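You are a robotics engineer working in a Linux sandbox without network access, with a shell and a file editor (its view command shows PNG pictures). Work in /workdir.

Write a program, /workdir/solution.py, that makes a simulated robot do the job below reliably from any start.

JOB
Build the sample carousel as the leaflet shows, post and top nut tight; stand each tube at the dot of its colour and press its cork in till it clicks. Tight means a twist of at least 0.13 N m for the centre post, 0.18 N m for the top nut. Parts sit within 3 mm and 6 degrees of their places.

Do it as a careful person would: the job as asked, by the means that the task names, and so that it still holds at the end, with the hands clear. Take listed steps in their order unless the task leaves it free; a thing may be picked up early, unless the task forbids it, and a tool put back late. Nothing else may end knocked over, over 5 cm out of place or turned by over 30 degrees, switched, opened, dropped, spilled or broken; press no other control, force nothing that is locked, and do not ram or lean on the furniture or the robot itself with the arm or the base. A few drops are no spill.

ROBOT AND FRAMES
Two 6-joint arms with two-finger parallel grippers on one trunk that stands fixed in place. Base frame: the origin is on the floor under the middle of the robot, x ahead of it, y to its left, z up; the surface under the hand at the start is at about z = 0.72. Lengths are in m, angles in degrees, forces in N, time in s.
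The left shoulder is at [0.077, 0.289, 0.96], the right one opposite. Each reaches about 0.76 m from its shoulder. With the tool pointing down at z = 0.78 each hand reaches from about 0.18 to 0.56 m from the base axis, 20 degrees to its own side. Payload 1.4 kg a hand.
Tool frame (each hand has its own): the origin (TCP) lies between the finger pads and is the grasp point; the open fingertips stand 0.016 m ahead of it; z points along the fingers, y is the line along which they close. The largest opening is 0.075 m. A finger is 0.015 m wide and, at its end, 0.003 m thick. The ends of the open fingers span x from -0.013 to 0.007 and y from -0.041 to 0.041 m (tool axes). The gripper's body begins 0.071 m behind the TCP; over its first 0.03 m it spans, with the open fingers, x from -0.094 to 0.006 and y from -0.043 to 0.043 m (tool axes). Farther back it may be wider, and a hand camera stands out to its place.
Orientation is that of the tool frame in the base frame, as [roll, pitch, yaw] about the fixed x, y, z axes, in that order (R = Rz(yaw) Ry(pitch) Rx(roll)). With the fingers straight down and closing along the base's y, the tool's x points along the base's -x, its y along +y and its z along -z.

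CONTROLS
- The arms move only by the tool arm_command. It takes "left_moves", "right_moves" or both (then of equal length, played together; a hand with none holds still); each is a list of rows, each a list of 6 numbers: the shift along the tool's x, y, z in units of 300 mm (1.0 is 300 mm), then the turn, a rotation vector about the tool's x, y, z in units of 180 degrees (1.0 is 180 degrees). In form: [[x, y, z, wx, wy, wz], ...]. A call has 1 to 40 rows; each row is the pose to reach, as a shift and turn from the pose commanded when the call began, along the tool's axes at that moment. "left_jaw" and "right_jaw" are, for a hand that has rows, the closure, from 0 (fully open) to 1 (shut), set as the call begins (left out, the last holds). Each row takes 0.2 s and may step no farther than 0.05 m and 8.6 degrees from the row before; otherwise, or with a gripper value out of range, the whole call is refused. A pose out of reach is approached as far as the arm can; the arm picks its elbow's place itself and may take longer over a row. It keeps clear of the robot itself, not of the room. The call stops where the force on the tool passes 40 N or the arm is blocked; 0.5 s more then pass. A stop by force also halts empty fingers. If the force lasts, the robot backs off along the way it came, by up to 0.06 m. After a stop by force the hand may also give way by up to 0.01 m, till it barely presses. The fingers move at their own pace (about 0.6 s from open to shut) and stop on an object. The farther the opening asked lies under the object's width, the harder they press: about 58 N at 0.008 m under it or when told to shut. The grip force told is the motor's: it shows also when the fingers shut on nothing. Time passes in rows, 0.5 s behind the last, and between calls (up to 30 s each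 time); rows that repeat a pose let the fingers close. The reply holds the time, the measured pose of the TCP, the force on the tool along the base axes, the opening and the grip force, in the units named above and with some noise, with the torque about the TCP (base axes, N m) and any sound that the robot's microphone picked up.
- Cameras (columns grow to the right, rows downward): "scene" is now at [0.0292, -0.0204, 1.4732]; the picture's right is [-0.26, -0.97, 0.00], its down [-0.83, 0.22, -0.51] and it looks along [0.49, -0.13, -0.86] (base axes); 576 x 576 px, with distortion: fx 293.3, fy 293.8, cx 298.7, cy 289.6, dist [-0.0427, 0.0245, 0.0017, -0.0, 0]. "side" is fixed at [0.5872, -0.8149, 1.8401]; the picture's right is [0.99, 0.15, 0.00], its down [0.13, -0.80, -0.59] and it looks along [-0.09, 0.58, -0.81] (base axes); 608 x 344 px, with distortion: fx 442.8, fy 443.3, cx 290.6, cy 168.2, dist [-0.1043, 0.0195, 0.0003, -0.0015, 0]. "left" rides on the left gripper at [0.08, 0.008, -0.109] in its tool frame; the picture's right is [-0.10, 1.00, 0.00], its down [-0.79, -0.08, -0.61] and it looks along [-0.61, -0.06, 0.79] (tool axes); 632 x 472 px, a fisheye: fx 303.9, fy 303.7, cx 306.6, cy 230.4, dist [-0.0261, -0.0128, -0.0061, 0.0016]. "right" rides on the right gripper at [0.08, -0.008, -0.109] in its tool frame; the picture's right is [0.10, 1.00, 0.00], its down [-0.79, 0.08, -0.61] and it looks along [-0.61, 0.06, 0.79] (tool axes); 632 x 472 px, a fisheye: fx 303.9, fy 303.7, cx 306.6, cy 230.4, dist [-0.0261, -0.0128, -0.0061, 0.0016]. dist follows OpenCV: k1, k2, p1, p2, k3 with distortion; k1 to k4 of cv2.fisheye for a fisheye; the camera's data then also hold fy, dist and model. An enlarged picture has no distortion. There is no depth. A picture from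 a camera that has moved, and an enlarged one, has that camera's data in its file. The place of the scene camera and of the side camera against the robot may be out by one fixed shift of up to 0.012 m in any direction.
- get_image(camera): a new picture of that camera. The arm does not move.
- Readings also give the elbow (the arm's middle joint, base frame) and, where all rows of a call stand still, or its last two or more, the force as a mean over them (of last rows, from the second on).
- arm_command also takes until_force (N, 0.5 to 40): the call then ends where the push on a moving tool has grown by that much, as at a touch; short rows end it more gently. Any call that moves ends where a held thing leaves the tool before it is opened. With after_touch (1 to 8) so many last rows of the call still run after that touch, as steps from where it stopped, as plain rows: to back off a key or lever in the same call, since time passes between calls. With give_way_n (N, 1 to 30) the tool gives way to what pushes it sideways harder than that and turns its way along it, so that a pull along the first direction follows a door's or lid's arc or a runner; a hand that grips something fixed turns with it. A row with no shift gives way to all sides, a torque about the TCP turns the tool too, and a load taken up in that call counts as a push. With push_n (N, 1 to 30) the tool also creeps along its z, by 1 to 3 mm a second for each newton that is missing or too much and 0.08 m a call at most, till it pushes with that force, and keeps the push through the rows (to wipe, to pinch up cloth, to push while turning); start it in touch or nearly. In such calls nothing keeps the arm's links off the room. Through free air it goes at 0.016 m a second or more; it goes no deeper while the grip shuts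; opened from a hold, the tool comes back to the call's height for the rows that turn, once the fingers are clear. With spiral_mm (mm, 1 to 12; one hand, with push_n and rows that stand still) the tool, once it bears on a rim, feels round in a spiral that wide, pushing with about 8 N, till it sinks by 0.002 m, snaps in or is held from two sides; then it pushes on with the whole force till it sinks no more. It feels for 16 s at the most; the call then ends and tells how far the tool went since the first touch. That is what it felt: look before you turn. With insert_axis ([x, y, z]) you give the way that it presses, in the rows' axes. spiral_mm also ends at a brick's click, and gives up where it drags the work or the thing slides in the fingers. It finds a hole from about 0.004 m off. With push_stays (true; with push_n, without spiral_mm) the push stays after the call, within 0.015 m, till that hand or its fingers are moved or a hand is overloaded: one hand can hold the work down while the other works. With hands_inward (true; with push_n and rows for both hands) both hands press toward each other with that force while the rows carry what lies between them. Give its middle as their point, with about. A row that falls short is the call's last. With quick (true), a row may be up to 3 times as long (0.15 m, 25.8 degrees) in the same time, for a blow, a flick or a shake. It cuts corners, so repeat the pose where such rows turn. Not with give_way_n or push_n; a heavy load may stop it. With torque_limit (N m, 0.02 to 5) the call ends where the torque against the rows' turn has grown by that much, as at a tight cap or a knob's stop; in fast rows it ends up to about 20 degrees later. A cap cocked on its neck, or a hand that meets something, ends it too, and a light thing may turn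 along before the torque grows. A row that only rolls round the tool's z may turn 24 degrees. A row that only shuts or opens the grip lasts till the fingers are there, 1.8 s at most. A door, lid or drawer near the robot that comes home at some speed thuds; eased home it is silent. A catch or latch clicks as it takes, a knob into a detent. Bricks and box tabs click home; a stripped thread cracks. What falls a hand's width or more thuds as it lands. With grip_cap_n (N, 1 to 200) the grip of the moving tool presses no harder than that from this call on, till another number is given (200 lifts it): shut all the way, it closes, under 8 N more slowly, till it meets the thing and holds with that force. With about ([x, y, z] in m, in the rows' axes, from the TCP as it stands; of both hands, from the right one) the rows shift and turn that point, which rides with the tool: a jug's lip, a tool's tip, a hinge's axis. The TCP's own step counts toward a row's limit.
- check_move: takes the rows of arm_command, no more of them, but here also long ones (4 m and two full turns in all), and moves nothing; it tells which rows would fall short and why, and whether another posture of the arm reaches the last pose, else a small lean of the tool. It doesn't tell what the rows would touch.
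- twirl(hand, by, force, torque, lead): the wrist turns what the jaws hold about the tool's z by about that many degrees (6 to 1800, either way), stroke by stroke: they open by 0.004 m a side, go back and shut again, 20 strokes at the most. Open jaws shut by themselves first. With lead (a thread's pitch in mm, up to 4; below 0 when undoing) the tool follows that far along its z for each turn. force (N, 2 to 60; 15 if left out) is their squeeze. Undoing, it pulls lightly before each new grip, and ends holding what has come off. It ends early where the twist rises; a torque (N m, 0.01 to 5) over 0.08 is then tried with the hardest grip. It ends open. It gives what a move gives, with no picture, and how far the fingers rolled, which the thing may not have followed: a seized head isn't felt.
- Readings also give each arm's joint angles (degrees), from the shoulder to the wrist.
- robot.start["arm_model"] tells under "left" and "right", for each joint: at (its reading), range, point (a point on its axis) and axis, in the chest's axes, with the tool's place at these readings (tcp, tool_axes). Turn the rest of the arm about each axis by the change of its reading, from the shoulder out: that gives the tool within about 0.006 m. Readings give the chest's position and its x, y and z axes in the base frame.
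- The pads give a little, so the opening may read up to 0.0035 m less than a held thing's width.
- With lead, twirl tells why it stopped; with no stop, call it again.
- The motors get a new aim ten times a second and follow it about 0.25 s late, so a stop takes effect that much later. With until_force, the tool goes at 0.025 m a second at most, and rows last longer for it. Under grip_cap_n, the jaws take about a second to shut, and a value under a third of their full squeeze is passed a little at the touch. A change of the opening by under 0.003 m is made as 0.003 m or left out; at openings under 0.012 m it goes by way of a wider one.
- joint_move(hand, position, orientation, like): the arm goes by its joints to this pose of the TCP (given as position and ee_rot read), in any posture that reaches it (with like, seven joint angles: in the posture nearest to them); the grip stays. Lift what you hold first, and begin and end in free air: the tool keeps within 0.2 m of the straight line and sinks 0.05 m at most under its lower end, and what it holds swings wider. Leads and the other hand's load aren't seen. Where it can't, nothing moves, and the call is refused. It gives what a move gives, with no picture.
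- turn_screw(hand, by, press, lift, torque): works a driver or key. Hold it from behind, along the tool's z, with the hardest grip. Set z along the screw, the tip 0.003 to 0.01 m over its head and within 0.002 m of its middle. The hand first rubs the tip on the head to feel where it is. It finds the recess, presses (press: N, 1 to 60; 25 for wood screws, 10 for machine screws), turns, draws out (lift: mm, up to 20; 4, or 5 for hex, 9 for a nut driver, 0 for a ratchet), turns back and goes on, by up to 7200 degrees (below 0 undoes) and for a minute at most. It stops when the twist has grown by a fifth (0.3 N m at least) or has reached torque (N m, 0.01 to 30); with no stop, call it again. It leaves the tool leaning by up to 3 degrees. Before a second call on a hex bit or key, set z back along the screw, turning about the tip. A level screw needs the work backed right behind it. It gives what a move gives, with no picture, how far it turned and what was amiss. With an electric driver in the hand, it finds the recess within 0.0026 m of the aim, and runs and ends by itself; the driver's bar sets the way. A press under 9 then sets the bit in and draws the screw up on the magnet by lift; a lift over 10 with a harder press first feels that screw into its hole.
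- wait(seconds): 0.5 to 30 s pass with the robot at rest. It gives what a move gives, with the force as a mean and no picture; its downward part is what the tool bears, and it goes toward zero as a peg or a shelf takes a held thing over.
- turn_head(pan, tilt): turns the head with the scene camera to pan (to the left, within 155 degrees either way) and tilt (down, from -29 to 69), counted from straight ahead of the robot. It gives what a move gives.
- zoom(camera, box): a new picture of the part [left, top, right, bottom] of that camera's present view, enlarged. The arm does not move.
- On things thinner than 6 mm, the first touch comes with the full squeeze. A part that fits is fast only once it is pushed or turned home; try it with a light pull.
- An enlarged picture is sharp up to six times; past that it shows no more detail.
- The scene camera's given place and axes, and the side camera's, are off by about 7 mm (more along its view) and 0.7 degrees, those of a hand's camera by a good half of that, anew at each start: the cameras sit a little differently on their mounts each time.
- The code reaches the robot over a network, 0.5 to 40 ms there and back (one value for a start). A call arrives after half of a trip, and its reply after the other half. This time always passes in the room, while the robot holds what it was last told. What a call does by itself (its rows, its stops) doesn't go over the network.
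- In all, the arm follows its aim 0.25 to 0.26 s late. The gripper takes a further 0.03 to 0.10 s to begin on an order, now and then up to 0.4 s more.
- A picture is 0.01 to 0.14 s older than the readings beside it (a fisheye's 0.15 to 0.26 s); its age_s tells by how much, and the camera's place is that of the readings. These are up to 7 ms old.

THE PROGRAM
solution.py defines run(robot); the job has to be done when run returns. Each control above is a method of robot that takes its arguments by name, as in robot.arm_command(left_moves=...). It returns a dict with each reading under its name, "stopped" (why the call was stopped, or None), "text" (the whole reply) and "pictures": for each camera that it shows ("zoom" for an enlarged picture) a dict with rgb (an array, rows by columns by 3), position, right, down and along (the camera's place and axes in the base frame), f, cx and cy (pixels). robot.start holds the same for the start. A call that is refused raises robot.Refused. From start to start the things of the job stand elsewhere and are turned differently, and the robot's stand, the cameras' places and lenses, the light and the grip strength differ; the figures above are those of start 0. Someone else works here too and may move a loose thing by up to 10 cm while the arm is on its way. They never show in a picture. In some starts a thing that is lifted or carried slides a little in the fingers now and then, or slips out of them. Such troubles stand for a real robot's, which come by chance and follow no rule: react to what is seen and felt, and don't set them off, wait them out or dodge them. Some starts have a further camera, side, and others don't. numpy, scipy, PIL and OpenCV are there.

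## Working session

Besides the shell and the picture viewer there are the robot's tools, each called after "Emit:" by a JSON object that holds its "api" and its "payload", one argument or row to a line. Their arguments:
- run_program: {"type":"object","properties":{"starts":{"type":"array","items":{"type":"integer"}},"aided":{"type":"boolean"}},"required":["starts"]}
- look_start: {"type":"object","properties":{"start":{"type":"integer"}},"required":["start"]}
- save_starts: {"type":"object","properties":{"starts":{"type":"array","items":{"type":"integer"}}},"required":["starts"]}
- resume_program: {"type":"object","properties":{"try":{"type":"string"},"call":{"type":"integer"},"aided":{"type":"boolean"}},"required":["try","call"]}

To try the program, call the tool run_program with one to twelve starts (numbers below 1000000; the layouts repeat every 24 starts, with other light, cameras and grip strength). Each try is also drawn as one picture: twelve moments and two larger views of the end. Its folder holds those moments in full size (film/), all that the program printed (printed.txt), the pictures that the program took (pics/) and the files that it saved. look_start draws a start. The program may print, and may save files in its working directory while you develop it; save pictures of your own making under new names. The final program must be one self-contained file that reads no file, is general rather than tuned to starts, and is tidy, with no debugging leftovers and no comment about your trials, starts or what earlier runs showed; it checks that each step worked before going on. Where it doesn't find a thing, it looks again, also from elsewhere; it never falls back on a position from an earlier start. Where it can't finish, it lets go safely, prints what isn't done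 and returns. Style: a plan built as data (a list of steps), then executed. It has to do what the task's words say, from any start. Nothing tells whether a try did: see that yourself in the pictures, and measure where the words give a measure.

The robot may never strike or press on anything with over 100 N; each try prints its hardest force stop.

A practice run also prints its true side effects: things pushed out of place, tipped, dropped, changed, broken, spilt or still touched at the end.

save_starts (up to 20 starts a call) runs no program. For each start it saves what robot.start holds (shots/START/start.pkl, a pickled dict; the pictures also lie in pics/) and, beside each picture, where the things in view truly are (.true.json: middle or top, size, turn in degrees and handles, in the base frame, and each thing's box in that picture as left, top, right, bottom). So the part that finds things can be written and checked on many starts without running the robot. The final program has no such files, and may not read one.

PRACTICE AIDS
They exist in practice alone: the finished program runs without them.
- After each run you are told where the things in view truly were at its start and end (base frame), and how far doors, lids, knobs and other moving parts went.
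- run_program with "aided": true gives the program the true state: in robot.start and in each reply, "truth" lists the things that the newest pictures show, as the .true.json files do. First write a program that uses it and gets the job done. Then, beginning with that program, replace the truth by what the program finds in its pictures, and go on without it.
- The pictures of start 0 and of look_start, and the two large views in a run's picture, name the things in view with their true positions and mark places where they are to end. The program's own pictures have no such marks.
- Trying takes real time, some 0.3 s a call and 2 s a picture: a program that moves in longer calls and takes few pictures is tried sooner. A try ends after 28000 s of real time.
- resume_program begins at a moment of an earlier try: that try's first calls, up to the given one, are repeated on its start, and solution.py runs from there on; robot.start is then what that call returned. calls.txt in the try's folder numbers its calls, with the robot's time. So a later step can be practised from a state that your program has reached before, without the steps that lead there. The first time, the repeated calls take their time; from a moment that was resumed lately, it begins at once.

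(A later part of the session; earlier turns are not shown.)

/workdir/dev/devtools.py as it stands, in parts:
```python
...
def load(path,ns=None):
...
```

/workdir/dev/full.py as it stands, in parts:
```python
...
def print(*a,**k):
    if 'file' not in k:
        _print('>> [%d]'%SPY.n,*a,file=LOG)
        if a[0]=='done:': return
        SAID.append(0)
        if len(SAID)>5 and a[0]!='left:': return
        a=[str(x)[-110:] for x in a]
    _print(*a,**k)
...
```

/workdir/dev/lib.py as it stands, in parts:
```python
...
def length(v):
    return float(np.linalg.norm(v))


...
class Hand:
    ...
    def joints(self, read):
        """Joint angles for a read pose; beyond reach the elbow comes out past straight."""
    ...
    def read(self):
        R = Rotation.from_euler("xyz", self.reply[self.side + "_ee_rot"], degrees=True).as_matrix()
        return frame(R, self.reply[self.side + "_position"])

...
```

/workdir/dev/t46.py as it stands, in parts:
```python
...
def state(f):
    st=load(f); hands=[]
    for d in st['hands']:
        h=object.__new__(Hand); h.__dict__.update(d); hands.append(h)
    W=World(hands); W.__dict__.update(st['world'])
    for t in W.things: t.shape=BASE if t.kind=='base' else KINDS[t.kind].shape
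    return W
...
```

```bash
cd /workdir; cat dev/t22.py dev/t45.py dev/t46.py dev/ed.py dev/full.py build.py; cat dev/show.sh
```

```text
"""planning only: do grips exist for all parts?"""
from devtools import *; from lib import *; import time
def truew(s):
    from t15 import kind
    class R: start=pickle.load(open(f'/workdir/shots/{s}/start.pkl','rb'))
    W=World([Hand(R,k) for k in ('left','right')]); T=true_things(s)
    for t in T:
        k=kind(t); sh=BASE if k=='base' else KINDS[k].shape
        Rm=about(UP,t['yaw']-90)
        if k=='post' and t['tilt']>45:
            Rm=about(UP,t['yaw']+FLIP)@about([0,1,0],90); P=frame(Rm,t['centre']-Rm[:,2]*.0385)
        else: P=frame(Rm,[*t['centre'][:2],t['foot_top_z'][0]])
        W.things.append(Thing(k,sh,P,k=='base'))
    b=W.get('base').place; yaw=-45 if abs(wrap(heading(W.get('disc').place-b)+90))>25 or W.get('orange tube').place[0]>.6 else 0
    rk=np.array([t.place for t in W.things if t.shape is TUBE and t.place[2]>.722])
    u=rk[:,:2]-rk[:,:2].mean(0); yaw=min((0,-45),key=lambda a:np.ptp(np.array([t.place for t in W.things])@toward(a)))
    cl=[p[:2]+.02*(i*toward(yaw)+j*toward(yaw+90))[:2] for p in rk for i in (-1,0,1) for j in(-1,0,1)]
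    W.clutter=np.c_[cl,np.full(len(cl),.014),np.full(len(cl),.752)]; W.fence(yaw)
    g=np.mgrid[0:1:.009,-.7:.8:.009].reshape(2,-1).T; D=ring(1.,0,36)[:,:2]
    W.bare=g[(g@D.T<np.max([D@t.place[:2] for t in W.things],axis=0)).all(1)]
    return W
FLIP=int(os.environ.get('FLIP',0))
def getw(s):
    if s>=100: return truew(s-100)
    W=load(f'w/{s}.pkl')
    for t in W.things: t.shape=BASE if t.kind=='base' else KINDS[t.kind].shape
    for h in W.hands: h.reply=dict(h.reply)
    return W
def at(h,pose):
    r=h.to_read(pose); h.reply[h.side+'_position']=r[:3,3]; h.reply[h.side+'_ee_rot']=Rotation.from_matrix(r[:3,:3]).as_euler('xyz',degrees=True)
def go(W,h,pose,op):
    o=W.other(h); at(o,parking(o)@o.distortion(parking(o)))
    w=W.way(h,pose,op)
    if not w and os.environ.get('WHY'):
        from t23 import parts,fmt
        print('NOWAY',h.side,'load' if h.load else '',h.pose[:3,3].round(3),fmt(parts(W,h,h.pose,op,(),True)),'->',pose[:3,3].round(3),fmt(parts(W,h,pose,op,(),True)))
    at(h,pose); return '' if w else 'NOWAY'
def sim(W,t,seat):
    out=''; lift=seat.catches[0]+.024
    for i in range(4):
        final=Station(W,t,seat.pose(W),WORKING_LEANS,lift)
        try: hold,st=next_move(W,t,final)
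        except Trouble:
            if os.environ.get('WHY'):
                from t23 import why; print('at',t.place.round(3)); why(W,t,top=3); print('seat',seat.pose(W)[:3,3].round(3)); why(W,t,seat.pose(W),top=4)
            return out+'FAIL'
        h=hold.hand; g=GRIPS[t.shape]; P=g.pose(t.pose,hold.azimuth,hold.lean)
        out+=go(W,h,shifted(P,headroom(t.shape)*UP),g.opening); h.load,h.load_pose=t,inverse(P)@t.pose; at(h,shifted(P,.04*UP))
        then=st.hold(h,hold.lean); Q=carrying(h,st.pose,then.azimuth); out+=go(W,h,shifted(Q,(lift if st is final else .03)*UP),g.width); h.load=None
        t.pose=st.pose; at(h,shifted(Q,headroom(t.shape)*UP)); out+='%s%d:%d'%(h.side[0],hold.lean,hold.mark)+('' if st is final else '>' if t.upright else '~')
        if st is final: t.placed=True; return out
    return out+'LOOP'
if __name__=='__main__':
  for s in map(int,sys.argv[1:]):
    W=getw(s); t0=time.time(); out=[]
    for h in W.hands: at(h,parking(h))
    steps=PLAN[1:]
    while steps:
        st=next_step(W,steps,dict.fromkeys(steps,0)); steps.remove(st)
        if st.action is make_room:
            import lib
            def rl(W,t,hold,station): out.append('room %s%d:%d'%(hold.hand.side[0],hold.lean,hold.mark)); t.pose=station.pose
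            lib.relay=rl; make_room(W); continue
        k=st.action.keywords
        try:
            if st.action.func is set_in_place: out.append(k['kind'][:3]+' '+sim(W,W.get(k['kind']),SEATS[k['kind']]))
            elif st.action.func is tighten: h,arc=longest_stroke(W,W.get(k['kind'])); out.append('[%s%d %d]'%(h.side[0],round(math.degrees(math.acos(-arc[0][2,2]))),10*len(arc)-10))
            else:
                if not W.loose('cork'): W.things.append(Thing('cork',CORK,spare)); W.loose('cork')
                spare=min(W.loose('cork'),key=lambda t:length(t.place-W.get('base').place)).pose if len(W.loose('cork'))>2 else spare
                c=max([t for t in W.things if t.kind=='cork' and not t.placed],key=lambda t:length(t.place-W.get('base').place)); out.append(sim(W,c,cork_seat(k['tube'])))
        except Trouble as e: out.append('TROUBLE %s'%e)
    print(s,' '.join(out),'behind %d'%heading(W.boards[0]),'%.0fs'%(time.time()-t0),flush=True)
from t23 import *
for s in range(24):
    class R: start=pickle.load(open(f'/workdir/shots/{s}/start.pkl','rb'))
    W=World([Hand(R,k) for k in ('left','right')]); out=[]
    for h in W.hands:
        p=parts(W,h,h.pose,.075); c=W.clearance(h,[h.pose],.075); w=W.way(h,parking(h),.075)
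        out.append('%s %s c %.0f %s %s'%(h.side[0],h.pose[:3,3].round(2),c*1e3,' '.join('%s %.0f'%kv for kv in p[0].items() if kv[1]<5),'' if w else 'NOWAY'))
    print(s,' | '.join(out))
from t23 import *
def state(f):
    st=load(f); hands=[]
    for d in st['hands']:
        h=object.__new__(Hand); h.__dict__.update(d); hands.append(h)
    W=World(hands); W.__dict__.update(st['world'])
    for t in W.things: t.shape=BASE if t.kind=='base' else KINDS[t.kind].shape
    return W
if __name__=='__main__':
  for f in sys.argv[1:]:
    W=state(f); print(f[-30:],'base',W.get('base').place.round(3),W.boards)
    for h in W.hands:
        if gap(h.read,parking(h))[0]>.03:
            print(' ',h.side,'pose',h.pose[:3,3].round(3),'read',h.read[:3,3],'J',np.delete(h.reply[h.side+'_joint angles'],2),'F',h.reply[h.side+'_force'],h.reply[h.side+'_torque'],'goal',h.goal[:3,3].round(3),h.posture(h.goal).round(1))
            print('   now',fmt(parts(W,h,h.pose,h.opening,(),True)),'\n   goal',fmt(parts(W,h,h.goal,h.opening,(),True)))
            L=h.links(h.posture(h.pose),h.flaws); b=W.get('base').place; A=about(UP,-heading(W.boards[0]))
            print('   rel. base: elbow, wrist, side, motor',[(A@(p-b)+[0,0,.72]).round(3) for p in (L[2][:3,3],L[3][:3,3],L[4][:3,3],carry(L[4],.07*UP))])
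def sub(f,a,b,n=1):
    f='/workdir/'+f; s=open(f).read(); assert s.count(a)>=1,(f,a)
    if n: assert s.count(a)==n,(f,a,s.count(a))
    open(f,'w').write(s.replace(a,b))
def between(f,a,b,new):
    f='/workdir/'+f; s=open(f).read(); i=s.index(a); j=s.index(b,i) if b else len(s); open(f,'w').write(s[:i]+new+s[j:])
def logged(name,describe,owner=None):
    f=getattr(owner,name) if owner else globals()[name]
    def g(*a,**k):
        say(' [%d] %s %s'%(SPY.n,name,describe(*a,**k))); return f(*a,**k)
    if owner: setattr(owner,name,g)
    else: globals()[name]=g
mm=lambda p:(np.asarray(p)*1e3).round().astype(int)
logged('pick',lambda W,t,h:'%s at %s axis %s: %s lean %d az %d mark %.0f'%(t.kind,mm(t.place),t.pose[:3,2].round(2),h.hand.side,h.lean,h.azimuth,h.mark))
logged('put_down',lambda W,h,goal,az:'at %s axis %s az %d'%(mm(goal[:3,3]),goal[:3,2].round(2),az))
logged('work_in',lambda h,seat,az,catch,guide=None:'catch %.4f az %.0f'%(catch,az))
logged('turn_once',lambda h,t,arc,tw:'%s %d'%(h.side,len(arc)))
logged('look_again',lambda W,a:''); logged('withdraw',lambda W,h:h.side+' %.4f'%h.opening); logged('set_aside',lambda W,h:''); logged('let_go',lambda h:''); logged('examine',lambda W,t:'')
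_move=World.move
def move(self,hand,goal,opening=None):
    t0=time.process_time(); _move(self,hand,goal,opening); say('  [%d] moved %s to %s off %.1f mm %.1f deg F %s w %.1f cpu %.1f'%(SPY.n,hand.side,mm(goal[:3,3]),gap(hand.pose,goal)[0]*1e3,gap(hand.pose,goal)[1],hand.force.round(),hand.opening*1e3,time.process_time()-t0))
World.move=move
_close=close_on
def close_on(h,t):
    try: _close(h,t)
    finally: say('  [%d] closed w %.1f g %.0f'%(SPY.n,h.opening*1e3,h.reply[h.side+'_grasp_force']))
_find=Survey.find
def find(self,wanted,others,may_lie,misses):
    r=_find(self,wanted,others,may_lie,misses); say('  found',', '.join('%s %d %s%s'%(t.kind[:3],m*100,mm(t.place[:2]),'' if t.upright else ' lying') for t,m in r)); return r
Survey.find=find
_stock=take_stock
def take_stock(W,views):
    os.makedirs('sv',exist_ok=True); dump(dict(cal=[(h.side,r,s) for h,r,s in CAL.sightings] if 'CAL' in globals() else None,start=SPY.start,views=views,base=W.get('base').pose,things=W.things,misses=W.misses,may_lie=W.may_lie),'sv/%04d.pkl'%SPY.n); _stock(W,views)
_print=print
def print(*a,**k):
    if 'file' not in k:
        _print('>> [%d]'%SPY.n,*a,file=LOG)
        if a[0]=='done:': return
        SAID.append(0)
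        if len(SAID)>5 and a[0]!='left:': return
        a=[str(x)[-110:] for x in a]
    _print(*a,**k)
SAID=[]
def run(robot):
    W,todo=begin(robot)
    try:
        left=[s.text for s in PLAN] if todo is None else list(todo)
        def saving(s):
            def act(W):
                save(W,s.text[:5]+s.text[-12:],list(left))
                try: s.action(W)
                except Trouble: save(W,'trouble',list(left)); raise
                left.remove(s.text)
            return replace(s,action=act)
        plan=[saving(s) for s in PLAN if s.text in left]
        if todo is not None and 'trouble' in open('/workdir/dev/resume.txt').read(): recover(W,plan[0],1)
        undone=execute(W,plan,(Trouble,robot.Refused))
        for h in W.hands: withdraw(W,h)
        save(W,'end',[]); print('left:',len(undone))
    except Exception:
        traceback.print_exc(file=LOG); print('left:','crash',traceback.format_exc())
"""python3 build.py [devfile] : concatenates src/*.py into lib (dev/lib.py) and solution.py (+ dev tail)"""
import glob,sys
src=''.join(open(f).read() for f in sorted(glob.glob('/workdir/src/*.py')))
open('/workdir/dev/lib.py','w').write(src)
if len(sys.argv)>1:
    if sys.argv[1]=='final': open('/workdir/solution.py','w').write(src)
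    else: open('/workdir/solution.py','w').write(src+''.join('\n\n'+open(f).read() for f in sys.argv[1:]))
#!/bin/bash
# show.sh run from to : log lines between two call numbers
awk -v a=$2 -v b=$3 '{ if (match($0,/\[[0-9]+/)) n=substr($0,RSTART+1,RLENGTH-1)+0; if ($0 ~ /^==/ || $0 ~ /^  found/) n=last; last=n; if (n>=a && n<=b) print }' /workdir/runs/$1/dev.log | grep -v "  cal " | cut -c1-${4:-150}
```

```bash
cd /workdir; ls runs | grep 028; grep -n -i "trouble\|stopped" runs/028_start75/dev.log | cut -c1-260 | head -30; echo ---; grep -n -i "trouble\|stopped" runs/028_start83/dev.log | cut -c1-260 | head -30
```

```text
028_start72
028_start73
028_start74
028_start75
028_start76
028_start77
028_start78
028_start79
028_start80
028_start81
028_start82
028_start83
97:  [133 wait] !! {'stopped': 'stopped (right hand): the force on the tool passed its limit at 40 N (the readings are from after the stop); the commanded pose is now the measured one', 'stopped (right hand)': 'the force on the tool passed its limit at 40 N (t
98:== trouble: call 133, t 184, real 371, cpu 32
99:>> [133] trouble with 'stand the post on the base's stud': the right hand: stopped (right hand): the force on the tool passed its limit at 40 N (the readings are from after the stop); the commanded pose is now the measured one
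103:  [137 arm_command] !! {'stopped': 'stopped in row 2 (right hand): the force on the tool passed its limit at 40 N (the readings are from after the stop); the commanded pose is now the measured one', 'right hand out of reach, approached as far as the arm ca
104:>> [137] trouble with 'stand the post on the base's stud': the right hand: stopped in row 2 (right hand): the force on the tool passed its limit at 40 N (the readings are from after the stop); the commanded pose is now the measured one
108:  [141 arm_command] !! {'stopped': 'stopped in row 1 (right hand): the force on the tool passed its limit at 40 N (the readings are from after the stop); the commanded pose is now the measured one', 'stopped in row 1 (right hand)': 'the force on the tool p
109:>> [141] trouble with 'stand the post on the base's stud': the right hand: stopped in row 1 (right hand): the force on the tool passed its limit at 40 N (the readings are from after the stop); the commanded pose is now the measured one
113:  [145 arm_command] !! {'stopped': 'stopped in row 3 (right hand): the force on the tool passed its limit at 40 N (the readings are from after the stop); the commanded pose is now the measured one', 'right hand out of reach, approached as far as the arm ca
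114:>> [145] trouble with 'stand the post on the base's stud': the right hand: stopped in row 3 (right hand): the force on the tool passed its limit at 40 N (the readings are from after the stop); the commanded pose is now the measured one
118:  [149 arm_command] !! {'stopped': 'stopped in row 2 (right hand): the force on the tool passed its limit at 40 N (the readings are from after the stop); the commanded pose is now the measured one', 'right hand out of reach, approached as far as the arm ca
119:>> [149] trouble with 'stand the post on the base's stud': the right hand: stopped in row 2 (right hand): the force on the tool passed its limit at 40 N (the readings are from after the stop); the commanded pose is now the measured one
123:  [153 arm_command] !! {'stopped': 'stopped in row 2 (right hand): the force on the tool passed its limit at 40 N (the readings are from after the stop); the commanded pose is now the measured one', 'right hand out of reach, approached as far as the arm ca
124:>> [153] trouble with 'stand the post on the base's stud': the right hand: stopped in row 2 (right hand): the force on the tool passed its limit at 40 N (the readings are from after the stop); the commanded pose is now the measured one
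154:== trouble: call 209, t 280, real 507, cpu 50
155:>> [209] trouble with 'tighten the post': something holds the right hand back
161:>> [215] trouble with 'tighten the post': no free way for the right hand
164:>> [217] trouble with 'tighten the post': no free way for the right hand
167:>> [219] trouble with 'tighten the post': no free way for the right hand
170:>> [221] trouble with 'tighten the post': no free way for the right hand
173:>> [223] trouble with 'tighten the post': no free way for the right hand
176:>> [225] trouble with 'tighten the post': no free way for the right hand
179:>> [227] trouble with 'tighten the post': no free way for the right hand
199:    raise Trouble(f"no free way for the {hand.side} hand")
200:<run_path>.Trouble: no free way for the right hand
218:    raise Trouble(f"no free way for the {hand.side} hand")
219:<run_path>.Trouble: no free way for the right hand
---
558:  [588 wait] !! {'stopped': 'stopped (left hand): the force on the tool passed its limit at 40 N (the readings are from after the stop); the commanded pose is now the measured one', 'stopped (left hand)': 'the force on the tool passed its limit at 40 N (th
559:== trouble: call 588, t 993, real 1707, cpu 77
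560:>> [588] trouble with 'stand the blue tube at its dot': the left hand: stopped (left hand): the force on the tool passed its limit at 40 N (the readings are from after the stop); the commanded pose is now the measured one
565:  [591 arm_command] !! {'stopped': 'stopped in row 12 (left hand): the arm was blocked; the commanded pose is now the measured one', 'stopped in row 12 (left hand)': 'the arm was blocked; the commanded pose is now the measured one'}
566:>> [591] trouble with 'stand the blue tube at its dot': the left hand: stopped in row 12 (left hand): the arm was blocked; the commanded pose is now the measured one
572:  [595 arm_command] !! {'stopped': 'stopped in row 5 (left hand): the held thing left the tool; the commanded pose is now the measured one', 'stopped in row 5 (left hand)': 'the held thing left the tool; the commanded pose is now the measured one'}
573:>> [595] trouble with 'stand the blue tube at its dot': the left hand: stopped in row 5 (left hand): the held thing left the tool; the commanded pose is now the measured one
596:  [643 arm_command] !! {'stopped': 'stopped in row 2 (left hand): the force on the tool passed its limit at 40 N (the readings are from after the stop); the commanded pose is now the measured one', 'stopped in row 2 (left hand)': 'the force on the tool pas
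597:== trouble: call 643, t 1068, real 1787, cpu 91
598:>> [643] trouble with 'stand the yellow tube at its dot': the left hand: stopped in row 2 (left hand): the force on the tool passed its limit at 40 N (the readings are from after the stop); the commanded pose is now the measured one
600:  [646 arm_command] !! {'stopped': 'stopped in row 2 (left hand): the force on the tool passed its limit at 40 N (the readings are from after the stop); the commanded pose is now the measured one', 'stopped in row 2 (left hand)': 'the force on the tool pas
601:>> [646] trouble with 'stand the yellow tube at its dot': the left hand: stopped in row 2 (left hand): the force on the tool passed its limit at 40 N (the readings are from after the stop); the commanded pose is now the measured one
603:  [649 arm_command] !! {'stopped': 'stopped in row 2 (left hand): the force on the tool passed its limit at 40 N (the readings are from after the stop); the commanded pose is now the measured one', 'stopped in row 2 (left hand)': 'the force on the tool pas
604:>> [649] trouble with 'stand the yellow tube at its dot': the left hand: stopped in row 2 (left hand): the force on the tool passed its limit at 40 N (the readings are from after the stop); the commanded pose is now the measured one
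606:  [652 arm_command] !! {'stopped': 'stopped in row 2 (left hand): the force on the tool passed its limit at 40 N (the readings are from after the stop); the commanded pose is now the measured one', 'stopped in row 2 (left hand)': 'the force on the tool pas
607:>> [652] trouble with 'stand the yellow tube at its dot': the left hand: stopped in row 2 (left hand): the force on the tool passed its limit at 40 N (the readings are from after the stop); the commanded pose is now the measured one
609:  [655 arm_command] !! {'stopped': 'stopped in row 3 (left hand): the force on the tool passed its limit at 40 N (the readings are from after the stop); the commanded pose is now the measured one', 'stopped in row 3 (left hand)': 'the force on the tool pas
610:>> [655] trouble with 'stand the yellow tube at its dot': the left hand: stopped in row 3 (left hand): the force on the tool passed its limit at 40 N (the readings are from after the stop); the commanded pose is now the measured one
613:  [659 arm_command] !! {'stopped': 'stopped in row 1 (left hand): the force on the tool passed its limit at 40 N (the readings are from after the stop); the commanded pose is now the measured one', 'left hand out of reach, approached as far as the arm can'
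640:    raise Stopped(f"the {self.side} hand: {reply['stopped']}")
641:<run_path>.Stopped: the left hand: stopped in row 1 (left hand): the force on the tool passed its limit at 40 N (the readings are from after the stop); the commanded pose is now the measured one
668:    raise Stopped(f"the {self.side} hand: {reply['stopped']}")
669:<run_path>.Stopped: the left hand: stopped in row 1 (left hand): the force on the tool passed its limit at 40 N (the readings are from after the stop); the commanded pose is now the measured one
```

```bash
cd /workdir; bash dev/show.sh 028_start75 120 135 220; echo ...;  bash dev/show.sh 028_start75 154 217 200; cd dev; python3 t46.py ../runs/028_start75/st/*trouble* ../runs/028_start83/st/*trouble* | cut -c1-260
```

```text
  [120] moved right to [465 -12 824] off 3.9 mm 0.2 deg F [-6. -4. -2.] w 21.1 cpu 0.0
  [121] fit POST_load 0.78 at [467.7 -11.9 779.3] moved [-0.  -0.   0.1  0.   0.  -0. ]
  [122] fit STACK_fits 0.92 at [466.4 -10.6 720.6] moved [-0.9 -1.3  0.6  0.  -0.   0. ]
  [123] push 0 miss [ 0.3  0.3 -1.8] turn [-0.2  0.2 -0.4] Fz -1.3 Tz 0.04 w 21.1
 [123] work_in catch 0.0114 az 207
  [124] push 0 miss [-1.2 -1.3 -3. ] turn [-0.2  0.3 -0. ] Fz -3.1 Tz 0.00 w 21.1
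  [125] push 2 miss [-2.  -1.3 -1.9] turn [-0.2  0.5 -0. ] Fz 0.9 Tz 0.03 w 21.1
  [126] push 3 miss [-2.1 -1.1  1.9] turn [-0.3  0.4  0.1] Fz 3.3 Tz -0.02 w 21.1
  [128] fit STACK_fits 0.91 at [465.3 -11.8 719.5] moved [ 1.   1.2 -1.  -0.   0.   0.1]
  [128] fit POST_on_ca 0.63 at [465.2 -11.6 742.8] moved [ 0.2  1.4 -0.3  0.7 -0.   0. ]
  [129] push 0 miss [-0.1 -0.8  0.5] turn [ 0.  -0.2  0. ] Fz -1.4 Tz 0.04 w 21.1
 [129] let_go 
  [131] push 0 miss [16.8 11.2  8.1] turn [ 3.  -4.4 -0.1] Fz -0.4 Tz 0.03 w 33.0
  [133 wait] !! {'stopped': 'stopped (right hand): the force on the tool passed its limit at 40 N (the readings are from after the stop); the commanded pose is now the measured one', 'stopped (right hand)': 'the force on
== trouble: call 133, t 184, real 371, cpu 32
>> [133] trouble with 'stand the post on the base's stud': the right hand: stopped (right hand): the force on the tool passed its limit at 40 N (the readings are from after the stop); the commanded pose is now the measur
 [133] withdraw left 0.0751
 [133] withdraw right 0.0330
...
  [156] push 0 miss [ 7.7  4.9 -0.7] turn [ 1.6 -2.3  0. ] Fz -2.6 Tz 0.01 w 73.1
  [162] moved right to [ 201 -267  982] off 2.5 mm 0.6 deg F [0. 0. 0.] w 73.1 cpu 0.1
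 [162] look_again 
  [164] moved left to [ 270  260 1000] off 2.1 mm 0.4 deg F [-1. -0. -0.] w 75.1 cpu 0.0
  [167] moved left to [ 360  260 1040] off 1.5 mm 0.2 deg F [-0. -0. -0.] w 75.1 cpu 0.0
  [170] moved left to [ 420  210 1040] off 3.2 mm 0.8 deg F [-1.  0. -1.] w 75.1 cpu 0.0
  [173] moved left to [ 420  110 1050] off 1.0 mm 0.7 deg F [-2.  2. -2.] w 75.1 cpu 0.0
  [176] moved left to [ 310   80 1000] off 1.4 mm 0.6 deg F [ 1. -1.  1.] w 75.1 cpu 0.0
  [179] moved left to [220 257 982] off 3.1 mm 0.4 deg F [ 1. -1.  1.] w 75.1 cpu 0.0
  [181] moved right to [ 270 -260 1000] off 1.9 mm 0.2 deg F [-1. -0. -1.] w 73.1 cpu 0.0
  [184] moved right to [ 360 -260 1040] off 1.4 mm 0.3 deg F [-0. -0.  0.] w 73.1 cpu 0.0
  [187] moved right to [ 420 -210 1040] off 2.4 mm 0.7 deg F [-2. -1. -1.] w 73.1 cpu 0.0
  [190] moved right to [ 420 -110 1050] off 0.8 mm 0.5 deg F [1. 0. 1.] w 73.1 cpu 0.0
  [193] moved right to [ 310  -80 1000] off 1.8 mm 0.5 deg F [2. 1. 1.] w 73.1 cpu 0.0
  [196] moved right to [395 -49 960] off 3.3 mm 0.4 deg F [-0. -0.  0.] w 73.1 cpu 0.0
  [197] fit STACK_fits 0.89 at [466.5 -13.1 720.2] moved [-1.2  1.2  0.6 -0.1  0.  -0.3]
  found cor 69 [329 117], dis 69 [ 426 -320], cor 66 [330 -56], cor 64 [317  46], cor 63 [ 303 -167], cor 62 [352 260], cor 62 [341 173], cor 58 [ 280 -224], nut 44 [ 414 -178], ora 31 [527 370], yel 
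== stand base's stud: call 197, t 252, real 478, cpu 49
  [199] moved right to [396 -50 980] off 0.8 mm 0.3 deg F [-2. -1. -1.] w 73.1 cpu 0.0
  [200] fit STACK_fits 0.91 at [467.1 -13.3 719.9] moved [-0.7  0.2 -0.3 -0.1  0.  -0.1]
  [200] fit POST_on_ca 0.66 at [467.  -13.3 743.4] moved [ 0.2 -0.2  0.3 -0.1  0.1  0. ]
>> [200] done: stand the post on the base's stud
== tightten the post: call 200, t 268, real 493, cpu 49
  [207] moved right to [469 -16 859] off 7.0 mm 1.0 deg F [ 1.  1. -1.] w 32.6 cpu 0.1
  [208] fit STACK_fits 0.90 at [465.3 -13.5 722.9] moved [ 1.8  0.2  3.1 -0.1 -0.2  0.1]
  [208] fit POST_on_ca 0.61 at [465.5 -13.3 746.3] moved [ 0.   0.4 -0.2 -0.6  0.4 -0. ]
  [209] push 0 miss [-16.7 -10.5  36. ] turn [-1.3  2.2  0.1] Fz 8.9 Tz 0.05 w 32.6
== trouble: call 209, t 280, real 507, cpu 50
>> [209] trouble with 'tighten the post': something holds the right hand back
 [209] withdraw left 0.0751
 [209] withdraw right 0.0326
  [211 arm_command] !! {'right hand out of reach, approached as far as the arm can': "row 1 (row 1: the arm can't take that pose from this posture; short by 0.0 m and 5.0 degrees)"}
  [212] push 0 miss [-13.6  -7.  -38.3] turn [-0.2  0.5  0.4] Fz -0.2 Tz 0.06 w 40.8
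  [213] push 0 miss [16.6  9.   3.9] turn [ 2.3 -4.1 -0.1] Fz -3.2 Tz 0.01 w 40.8
>> [215] trouble with 'tighten the post': no free way for the right hand
 [215] withdraw left 0.0751
 [215] withdraw right 0.0408
>> [217] trouble with 'tighten the post': no free way for the right hand
 [217] withdraw left 0.0751
 [217] withdraw right 0.0490
28_start75/st/0133_trouble.pkl base [ 0.465 -0.012  0.72 ] (array([ 0.9986, -0.0523]), np.float64(0.6004688576846451))
  right pose [ 0.467 -0.011  0.837] read [0.4761 0.0153 0.8433] J [36.3 69.9 25.5 73.2 89.2  7.3] F [5.0, 3.6, 0.7] [0.04, -0.02, 0.02] goal [ 0.464 -0.012  0.86 ] [36.4 68.9 22.  77.5 89.2  7.4]
   now slack 6 dir -3 z 1.02 ball 5/32/5 j [36. 69. 28. 72. 89.  7.] 
   goal slack 3 dir -3 z 0.94 ball 23/31/23 j [36. 69. 22. 78. 89.  7.]
   rel. base: elbow, wrist, side, motor [array([-0.18 , -0.147,  1.052]), array([0.018, 0.003, 1.081]), array([0.022, 0.01 , 1.008]), array([0.078, 0.051, 1.016])]
28_start75/st/0209_trouble.pkl base [ 0.465 -0.013  0.723] (array([ 0.9986, -0.0523]), np.float64(0.6004688576846451))
  right pose [ 0.451 -0.027  0.836] read [0.4598 0.0019 0.8415] J [ 33.4  58.7  47.9  73.9  64.5 -96.2] F [2.7, 2.1, 8.9] [0.0, -0.09, 0.05] goal [ 0.467 -0.016  0.801] [ 33.4  63.2  47.2  67.5  64.4 -95.9]
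   now apart 0 dir -3 z 1.00 ball 5/31/5 j [ 33.  58.  48.  74.  64. -96.] 
   goal apart 5 dir -3 z 0.97 ball 5/31/5 j [ 33.  63.  47.  68.  64. -96.]
   rel. base: elbow, wrist, side, motor [array([-0.189, -0.168,  1.091]), array([ 0.018, -0.028,  1.075]), array([ 0.01 , -0.03 ,  1.003]), array([0.068, 0.009, 0.997])]
28_start83/st/0588_trouble.pkl base [ 0.446 -0.135  0.721] (array([ 0.7071, -0.7071]), np.float64(0.5488946688972801))
  left pose [ 0.599 -0.036  0.862] read [ 0.6173 -0.0505  0.8845] J [31.2 69.2 27.9 37.2 85.2 -3. ] F [8.0, -6.0, -0.4] [0.03, 0.02, 0.0] goal [ 0.599 -0.037  0.858] [31.2 72.1 22.3 40.9 85.2 -3. ]
   now slack 7 dir -45 z 0.96 ball 85/87/85 j [31. 68. 30. 36. 85. -3.] 
   goal slack 3 dir -45 z 0.96 ball 85/87/85 j [31. 72. 22. 41. 85. -3.]
   rel. base: elbow, wrist, side, motor [array([-0.322,  0.096,  1.052]), array([-0.083,  0.158,  1.075]), array([-0.037,  0.166,  1.017]), array([0.015, 0.179, 1.063])]
28_start83/st/0643_trouble.pkl base [ 0.446 -0.137  0.72 ] (array([ 0.7071, -0.7071]), np.float64(0.5488946688972801))
  left pose [0.585 0.068 0.827] read [0.6073 0.0551 0.8427] J [23.9 69.8 28.9 51.7 90.8  5.5] F [-11.5, 5.3, -1.8] [0.04, 0.06, -0.04] goal [0.607 0.057 0.855] [24.1 68.3 27.2 48.3 90.9  5.6]
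   now slack 7 apart 11 dir 45 z 0.92 ball 26/37/23 j [24. 69. 30. 51. 91.  6.] 
   goal slack 6 dir 45 z 0.96 ball 26/32/23 j [24. 68. 27. 48. 91.  6.]
   rel. base: elbow, wrist, side, motor [array([-0.331,  0.13 ,  1.05 ]), array([-0.101,  0.221,  1.067]), array([-0.073,  0.229,  0.998]), array([-0.013,  0.253,  1.027])]
```

```bash
cd /workdir; cat dev/t23.py dev/harness.py dev/common.py
```

```text
from t22 import *
def parts(W,h,P,op,ign=(),load=False):
    j=h.posture(P); B=arm_balls(h.links(j,h.flaws),P,gripper_balls(op))
    if load and h.load: B=np.r_[B,h.load.balls(P@h.load_pose)]
    c,r=B[:,:3],B[:,3]
    leeway = np.interp(c[:, 2] - TABLE, [0.02, 0.08, 0.3, 0.34], [0.025, 0.06, 0.06, 0.09])
    lim = np.maximum(W.extent + leeway[:, None], np.max([W.directions @ hand.root[:2] for hand in W.hands], axis=0)+.08)-c[:,:2]@W.directions.T-r[:,None]
    i,d=np.unravel_index(lim.argmin(),lim.shape); o=W.parked_balls[W.other(h)]; ap=W.apart(B,ign)
    bo=np.hypot((W.boards[1]-c[:,:2]@W.boards[0]).clip(0),(c[:,2]-BOARDS_TOP).clip(0))-r if W.boards else np.ones(1)
    L=h.links(j); cr=carry(L[-1]@inverse(P),c)
    return dict(slack=h.slack(j)-1,floor=(c[:,2]-TABLE+GRAZE-r).min()*1e3,apart=ap.min()*1e3,fence=lim.min()*1e3,boards=bo.min()*1e3,own=W.own_room(h,np.c_[cr,r],L)*1e3,plate=(np.linalg.norm(cr - cr.clip(*SHOULDER_PLATE), axis=1) - 0.018 - r).min()*1e3,other=((np.linalg.norm(cr[:,None]-o[:,:3],axis=2)-B[:,3:]-o[:,3]).min()-.027)*1e3),'dir %d z %.2f ball %d/%d/%d j %s'%(heading(W.directions[d]),c[i,2],i,ap.argmin(),bo.argmin(),j.round())
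def fmt(p): return ' '.join('%s %.0f'%kv for kv in p[0].items() if kv[1]<12)+' '+p[1]
def why(W,t,pose=None,top=6):
    pose=t.pose if pose is None else pose; out=[]
    for h in W.hands:
      for lean in LEANS:
        best=None
        for az in heading(-pose[2])+np.arange(0,360,10):
            P=GRIPS[t.shape].pose(pose,az,lean)
            if P[2,2]>-.3 or h.slack(h.joints(P))<-25: continue
            p=min((parts(W,h,Q,GRIPS[t.shape].opening,[t]) for Q in (P,shifted(P,headroom(t.shape)*UP))),key=lambda p:min(p[0].values()))
            m=min(p[0].values())
            if best is None or m>best[0]: best=(m,h.side,lean,round(az),fmt(p))
        if best: out.append(best)
    for o in sorted(out,reverse=True)[:top]: print('  ',*o[1:])
if __name__=='__main__':
  for a in sys.argv[1:]:
    s,k=a.split(':'); W=getw(int(s)); t=W.get(k.replace('_',' ')); b=W.get('base')
    print(a,'base',b.place.round(3),k,t.place.round(3),t.pose[:3,2].round(2)); why(W,t)
import pickle, time, sys, traceback
sys.path.insert(0,'/workdir/dev')
from devtools import *
class Spy:
    def __init__(s,robot,n=0): s._r=robot; s.n=n; s.start=robot.start; s.Refused=robot.Refused; s.last=robot.start
    def __getattr__(s,k):
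        f=getattr(s._r,k)
        def g(**kw):
            r=f(**kw); s.n+=1
            if 'time_s' in r and 'left_position' in r: s.last=r
            x={a:b for a,b in r.items() if not a.startswith(('left_','right_','chest','head','time_s','text','pictures','left joints','right joints','stops so')) and b}
            if x: say('  [%d %s] !! %s'%(s.n,k,x))
            return r
        return g
def say(*a): print(*a,file=LOG)
SPY=None; VIEWS=[]
_look=Hand.look
def look(self,points=None):
    v=_look(self,points); v.call=SPY.n; return v
Hand.look=look
def overlay(v,shape,pose,others,name):
    im=v.rgb[...,::-1].copy()
    for u in seen_outline(shape,pose,v,others)[1]: cv2.circle(im,tuple((u*16).round().astype(int).tolist()),16,(0,255,0),-1,cv2.LINE_AA,4)
    os.makedirs('ov',exist_ok=True); cv2.imwrite(f'ov/{name}.jpg',im)
_sight=sight
def sight(shape,guesses,view,radius,doubt,others=()):
    p,share=_sight(shape,guesses,view,radius,doubt,others)
    if SPY and hasattr(view,'call'):
        nm=[k for k,v in globals().items() if isinstance(v,Shape) and v==shape and k.isupper()]; nm=(nm[0] if nm else 'STACK')+'_'+sys._getframe(1).f_code.co_name.replace('see_','')[:5]
        overlay(view,shape,p,others,'%04d_%s'%(view.call,nm)); d=twist_of(inverse(guesses[0])@p)*np.repeat([1e3,57.3],3)
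        say('  [%d] fit %s %.2f at %s moved %s'%(view.call,nm,share,(p[:3,3]*1e3).round(1),d.round(1)))
        os.makedirs('sg',exist_ok=True); dump(dict(shape=shape,guesses=guesses,view=view,radius=radius,doubt=doubt(guesses[0]),others=[copy.copy(o) for o in others],pose=p,share=share),'sg/%04d_%s.pkl'%(view.call,nm))
    return p,share
def save(world,tag,extra=None):
    rob=[h.robot for h in world.hands]
    for h in world.hands: h.robot=None
    st=dict(n=SPY.n,hands=[{k:v for k,v in h.__dict__.items()} for h in world.hands],world={k:v for k,v in world.__dict__.items() if k not in ('hands','parked_balls')},extra=extra,t=SPY.last['time_s'])
    os.makedirs('st',exist_ok=True); dump(st,'st/%04d_%s.pkl'%(SPY.n,tag.replace(' ','_')))
    for h,r in zip(world.hands,rob): h.robot=r
    say('== %s: call %d, t %.0f, real %.0f, cpu %.0f'%(tag,SPY.n,SPY.last['time_s'],time.time()-T0,time.process_time()))
def begin(robot):
    global SPY,T0
    T0=time.time()
    if robot.start.get('time_s',1)==0:
        SPY=Spy(robot); return World([Hand(SPY,s) for s in ('left','right')]),None
    st=load(open('/workdir/dev/resume.txt').read().strip(),globals()); SPY=Spy(robot,st['n'])
    hands=[]
    for d in st['hands']:
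        h=object.__new__(Hand); h.__dict__.update(clicked=False,snags=[],goal=np.eye(4)); h.__dict__.update(d); h.robot=SPY; hands.append(h)
    W=World(hands); W.__dict__.update(st['world'])
    for t in W.things: t.shape=BASE if t.kind=='base' else KINDS[t.kind].shape
    for h in hands:
        if h.load: h.load.shape=KINDS[h.load.kind].shape
    return W,st['extra']
_add=Calibration.add
def add(self,hand,read,s):
    global CAL; CAL=self
    pred=twist_of(inverse(self.base)@self.effect(hand,read)[1]@s)*np.repeat([1e3,57.3],3)
    _add(self,hand,read,s); m=[length(twist_of(inverse(self.effect(h,r)[1]@x)@self.base)/self.NOISE) for h,r,x in self.sightings]; say('  cal',hand.side,hand.joints(read).round(),'pred',pred.round(1),'miss %.1f'%max(m))
Calibration.add=add
Hand.force=property(lambda self:np.array(self.reply.get(self.side + "_mean force", self.reply[self.side + "_force"])))
_follow=Hand.follow
def follow(self,poses,push=0.0,*a,**k):
    _follow(self,poses,push,*a,**k)
    if VERBOSE: say('  [%d] push %g miss %s turn %s Fz %.1f Tz %.2f w %.1f'%(SPY.n,push,((self.pose-poses[-1])[:3,3]*1e3).round(1),(rotvec(self.pose[:3,:3]@poses[-1][:3,:3].T)*57.3).round(1),self.force[2],self.torque[2],self.opening*1e3))
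Hand.follow=follow; VERBOSE=True
def rel(W,pose): 
    r=inverse(W.get('base').pose)@pose; return '%s tilt %s yaw %.1f'%((r[:3,3]*1e3).round(1),(r[:2,2]*57.3).round(1),wrap(heading(r[:3,0]),360/7))
```

```bash
cd /workdir; ls runs/028_start75 | head -30; sed -n 205,214p runs/028_start75/calls.txt | cut -c1-400
```

```text
calls.txt
dev.log
film
film.png
ov
pics
printed.txt
sg
solution.py
st
sv
205 276.2 s wait
206 277.1 s arm_command
207 278.2 s wait
208 278.2 s zoom
209 280.3 s arm_command
210 281.4 s wait
211 282.6 s arm_command
212 284.1 s arm_command
213 285.7 s arm_command
214 289.9 s arm_command
```

```bash
cd /workdir/dev; cat > t47.py <<'EOF'
from t46 import *
import glob,re
rows=[]
for d in sorted(glob.glob('../runs/028_start*')):
    st=sorted(glob.glob(d+'/st/*.pkl'))
    if len(st)<3: continue
    W=state(st[2]); H={h.side:h for h in W.hands}
    L=open(d+'/dev.log').read().split('\n')
    miss={int(m.group(1)):(np.array(m.group(2).split(),float),np.array(m.group(3).split(),float)) for m in (re.match(r'  \[(\d+)\] push 0 miss \[(.*?)\] turn \[(.*?)\]',l) for l in L) if m}
    for f in sorted(glob.glob(d+'/sg/*recog*')+glob.glob(d+'/sg/*on_ca*')):
        n=int(os.path.basename(f)[:4])
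        if n+1 in miss and any(re.match(r'  \[%d\] closed'%k,l) for l in L for k in range(n+2,n+8)):
            v=load(f)['view']; j=H[v.source].joints(v.read)
            rows.append((j[2],length(miss[n+1][0][:2]),miss[n+1][0][2],length(miss[n+1][1]),d[-2:],n,os.path.basename(f)[5:9]))
rows.sort()
for r in rows[:40]: print('j3 %.0f xy %.1f z %.1f turn %.1f'%r[:4],*r[4:])
A=np.array([r[:4] for r in rows])
for a,b in ((0,30),(30,36),(36,42),(42,50),(50,60),(60,80),(80,200)):
    k=(A[:,0]>=a)&(A[:,0]<b)
    if k.any(): print(a,b,k.sum(),'xy mean %.1f max %.1f turn mean %.1f max %.1f'%(A[k,1].mean(),A[k,1].max(),A[k,3].mean(),A[k,3].max()))
EOF
python3 t47.py
```

```text
j3 17 xy 0.9 z -1.7 turn 0.2 74 439 NUT_
j3 20 xy 1.8 z 1.7 turn 0.3 74 186 POST
j3 20 xy 1.9 z -3.0 turn 0.5 74 298 NUT_
j3 21 xy 1.2 z 5.3 turn 0.1 74 138 POST
j3 22 xy 1.9 z -0.5 turn 0.5 82 165 POST
j3 22 xy 1.1 z 4.0 turn 0.2 82 212 POST
j3 23 xy 1.1 z -2.2 turn 0.3 74 392 NUT_
j3 23 xy 0.8 z -1.5 turn 0.3 82 119 POST
j3 24 xy 1.2 z 0.9 turn 0.1 82 428 NUT_
j3 27 xy 1.6 z 3.5 turn 0.3 74 488 NUT_
j3 27 xy 1.5 z -3.4 turn 0.5 74 345 NUT_
j3 29 xy 0.6 z 0.1 turn 0.5 82 382 NUT_
j3 31 xy 0.7 z -1.9 turn 0.2 83 580 TUBE
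j3 31 xy 1.2 z 1.3 turn 0.4 73 145 POST
j3 33 xy 0.5 z 0.7 turn 0.2 82 335 NUT_
j3 34 xy 0.4 z -0.0 turn 0.5 73 432 NUT_
j3 34 xy 2.9 z 3.0 turn 0.3 73 196 POST
j3 34 xy 1.6 z 2.4 turn 0.4 72 957 CORK
j3 34 xy 0.4 z 1.6 turn 0.2 83 455 TUBE
j3 34 xy 1.2 z -1.8 turn 0.3 73 293 NUT_
j3 35 xy 0.8 z -0.4 turn 0.1 73 339 NUT_
j3 36 xy 1.5 z -2.8 turn 0.3 73 661 TUBE
j3 36 xy 0.7 z 0.7 turn 0.5 73 385 NUT_
j3 36 xy 0.5 z -2.5 turn 0.5 82 286 NUT_
j3 36 xy 1.5 z 0.4 turn 0.2 72 449 TUBE
j3 39 xy 2.3 z -6.8 turn 0.8 79 381 NUT_
j3 39 xy 1.3 z -3.6 turn 0.6 79 436 NUT_
j3 41 xy 1.6 z -3.8 turn 0.6 76 724 TUBE
j3 41 xy 1.4 z -1.1 turn 0.1 73 617 TUBE
j3 41 xy 0.3 z 0.5 turn 0.2 72 629 TUBE
j3 42 xy 1.2 z -3.6 turn 0.5 79 327 NUT_
j3 43 xy 1.4 z 1.2 turn 0.2 74 558 TUBE
j3 43 xy 0.1 z 0.4 turn 0.3 72 529 TUBE
j3 44 xy 1.1 z 1.0 turn 0.3 73 561 TUBE
j3 44 xy 1.7 z -1.2 turn 0.1 80 561 TUBE
j3 44 xy 3.4 z 2.5 turn 0.3 79 205 POST
j3 45 xy 0.4 z -1.2 turn 0.4 72 730 TUBE
j3 46 xy 3.4 z -1.8 turn 0.3 74 506 TUBE
j3 47 xy 1.7 z 0.6 turn 0.3 79 151 POST
j3 47 xy 1.8 z 1.6 turn 0.3 73 532 TUBE
0 30 12 xy mean 1.3 max 1.9 turn mean 0.3 max 0.5
30 36 10 xy mean 1.1 max 2.9 turn mean 0.3 max 0.5
36 42 8 xy mean 1.2 max 2.3 turn mean 0.4 max 0.8
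42 50 20 xy mean 1.6 max 3.4 turn mean 0.4 max 0.9
50 60 16 xy mean 1.8 max 4.1 turn mean 0.5 max 0.9
60 80 37 xy mean 1.7 max 3.3 turn mean 0.4 max 0.9
80 200 131 xy mean 1.4 max 4.7 turn mean 0.3 max 0.8
```

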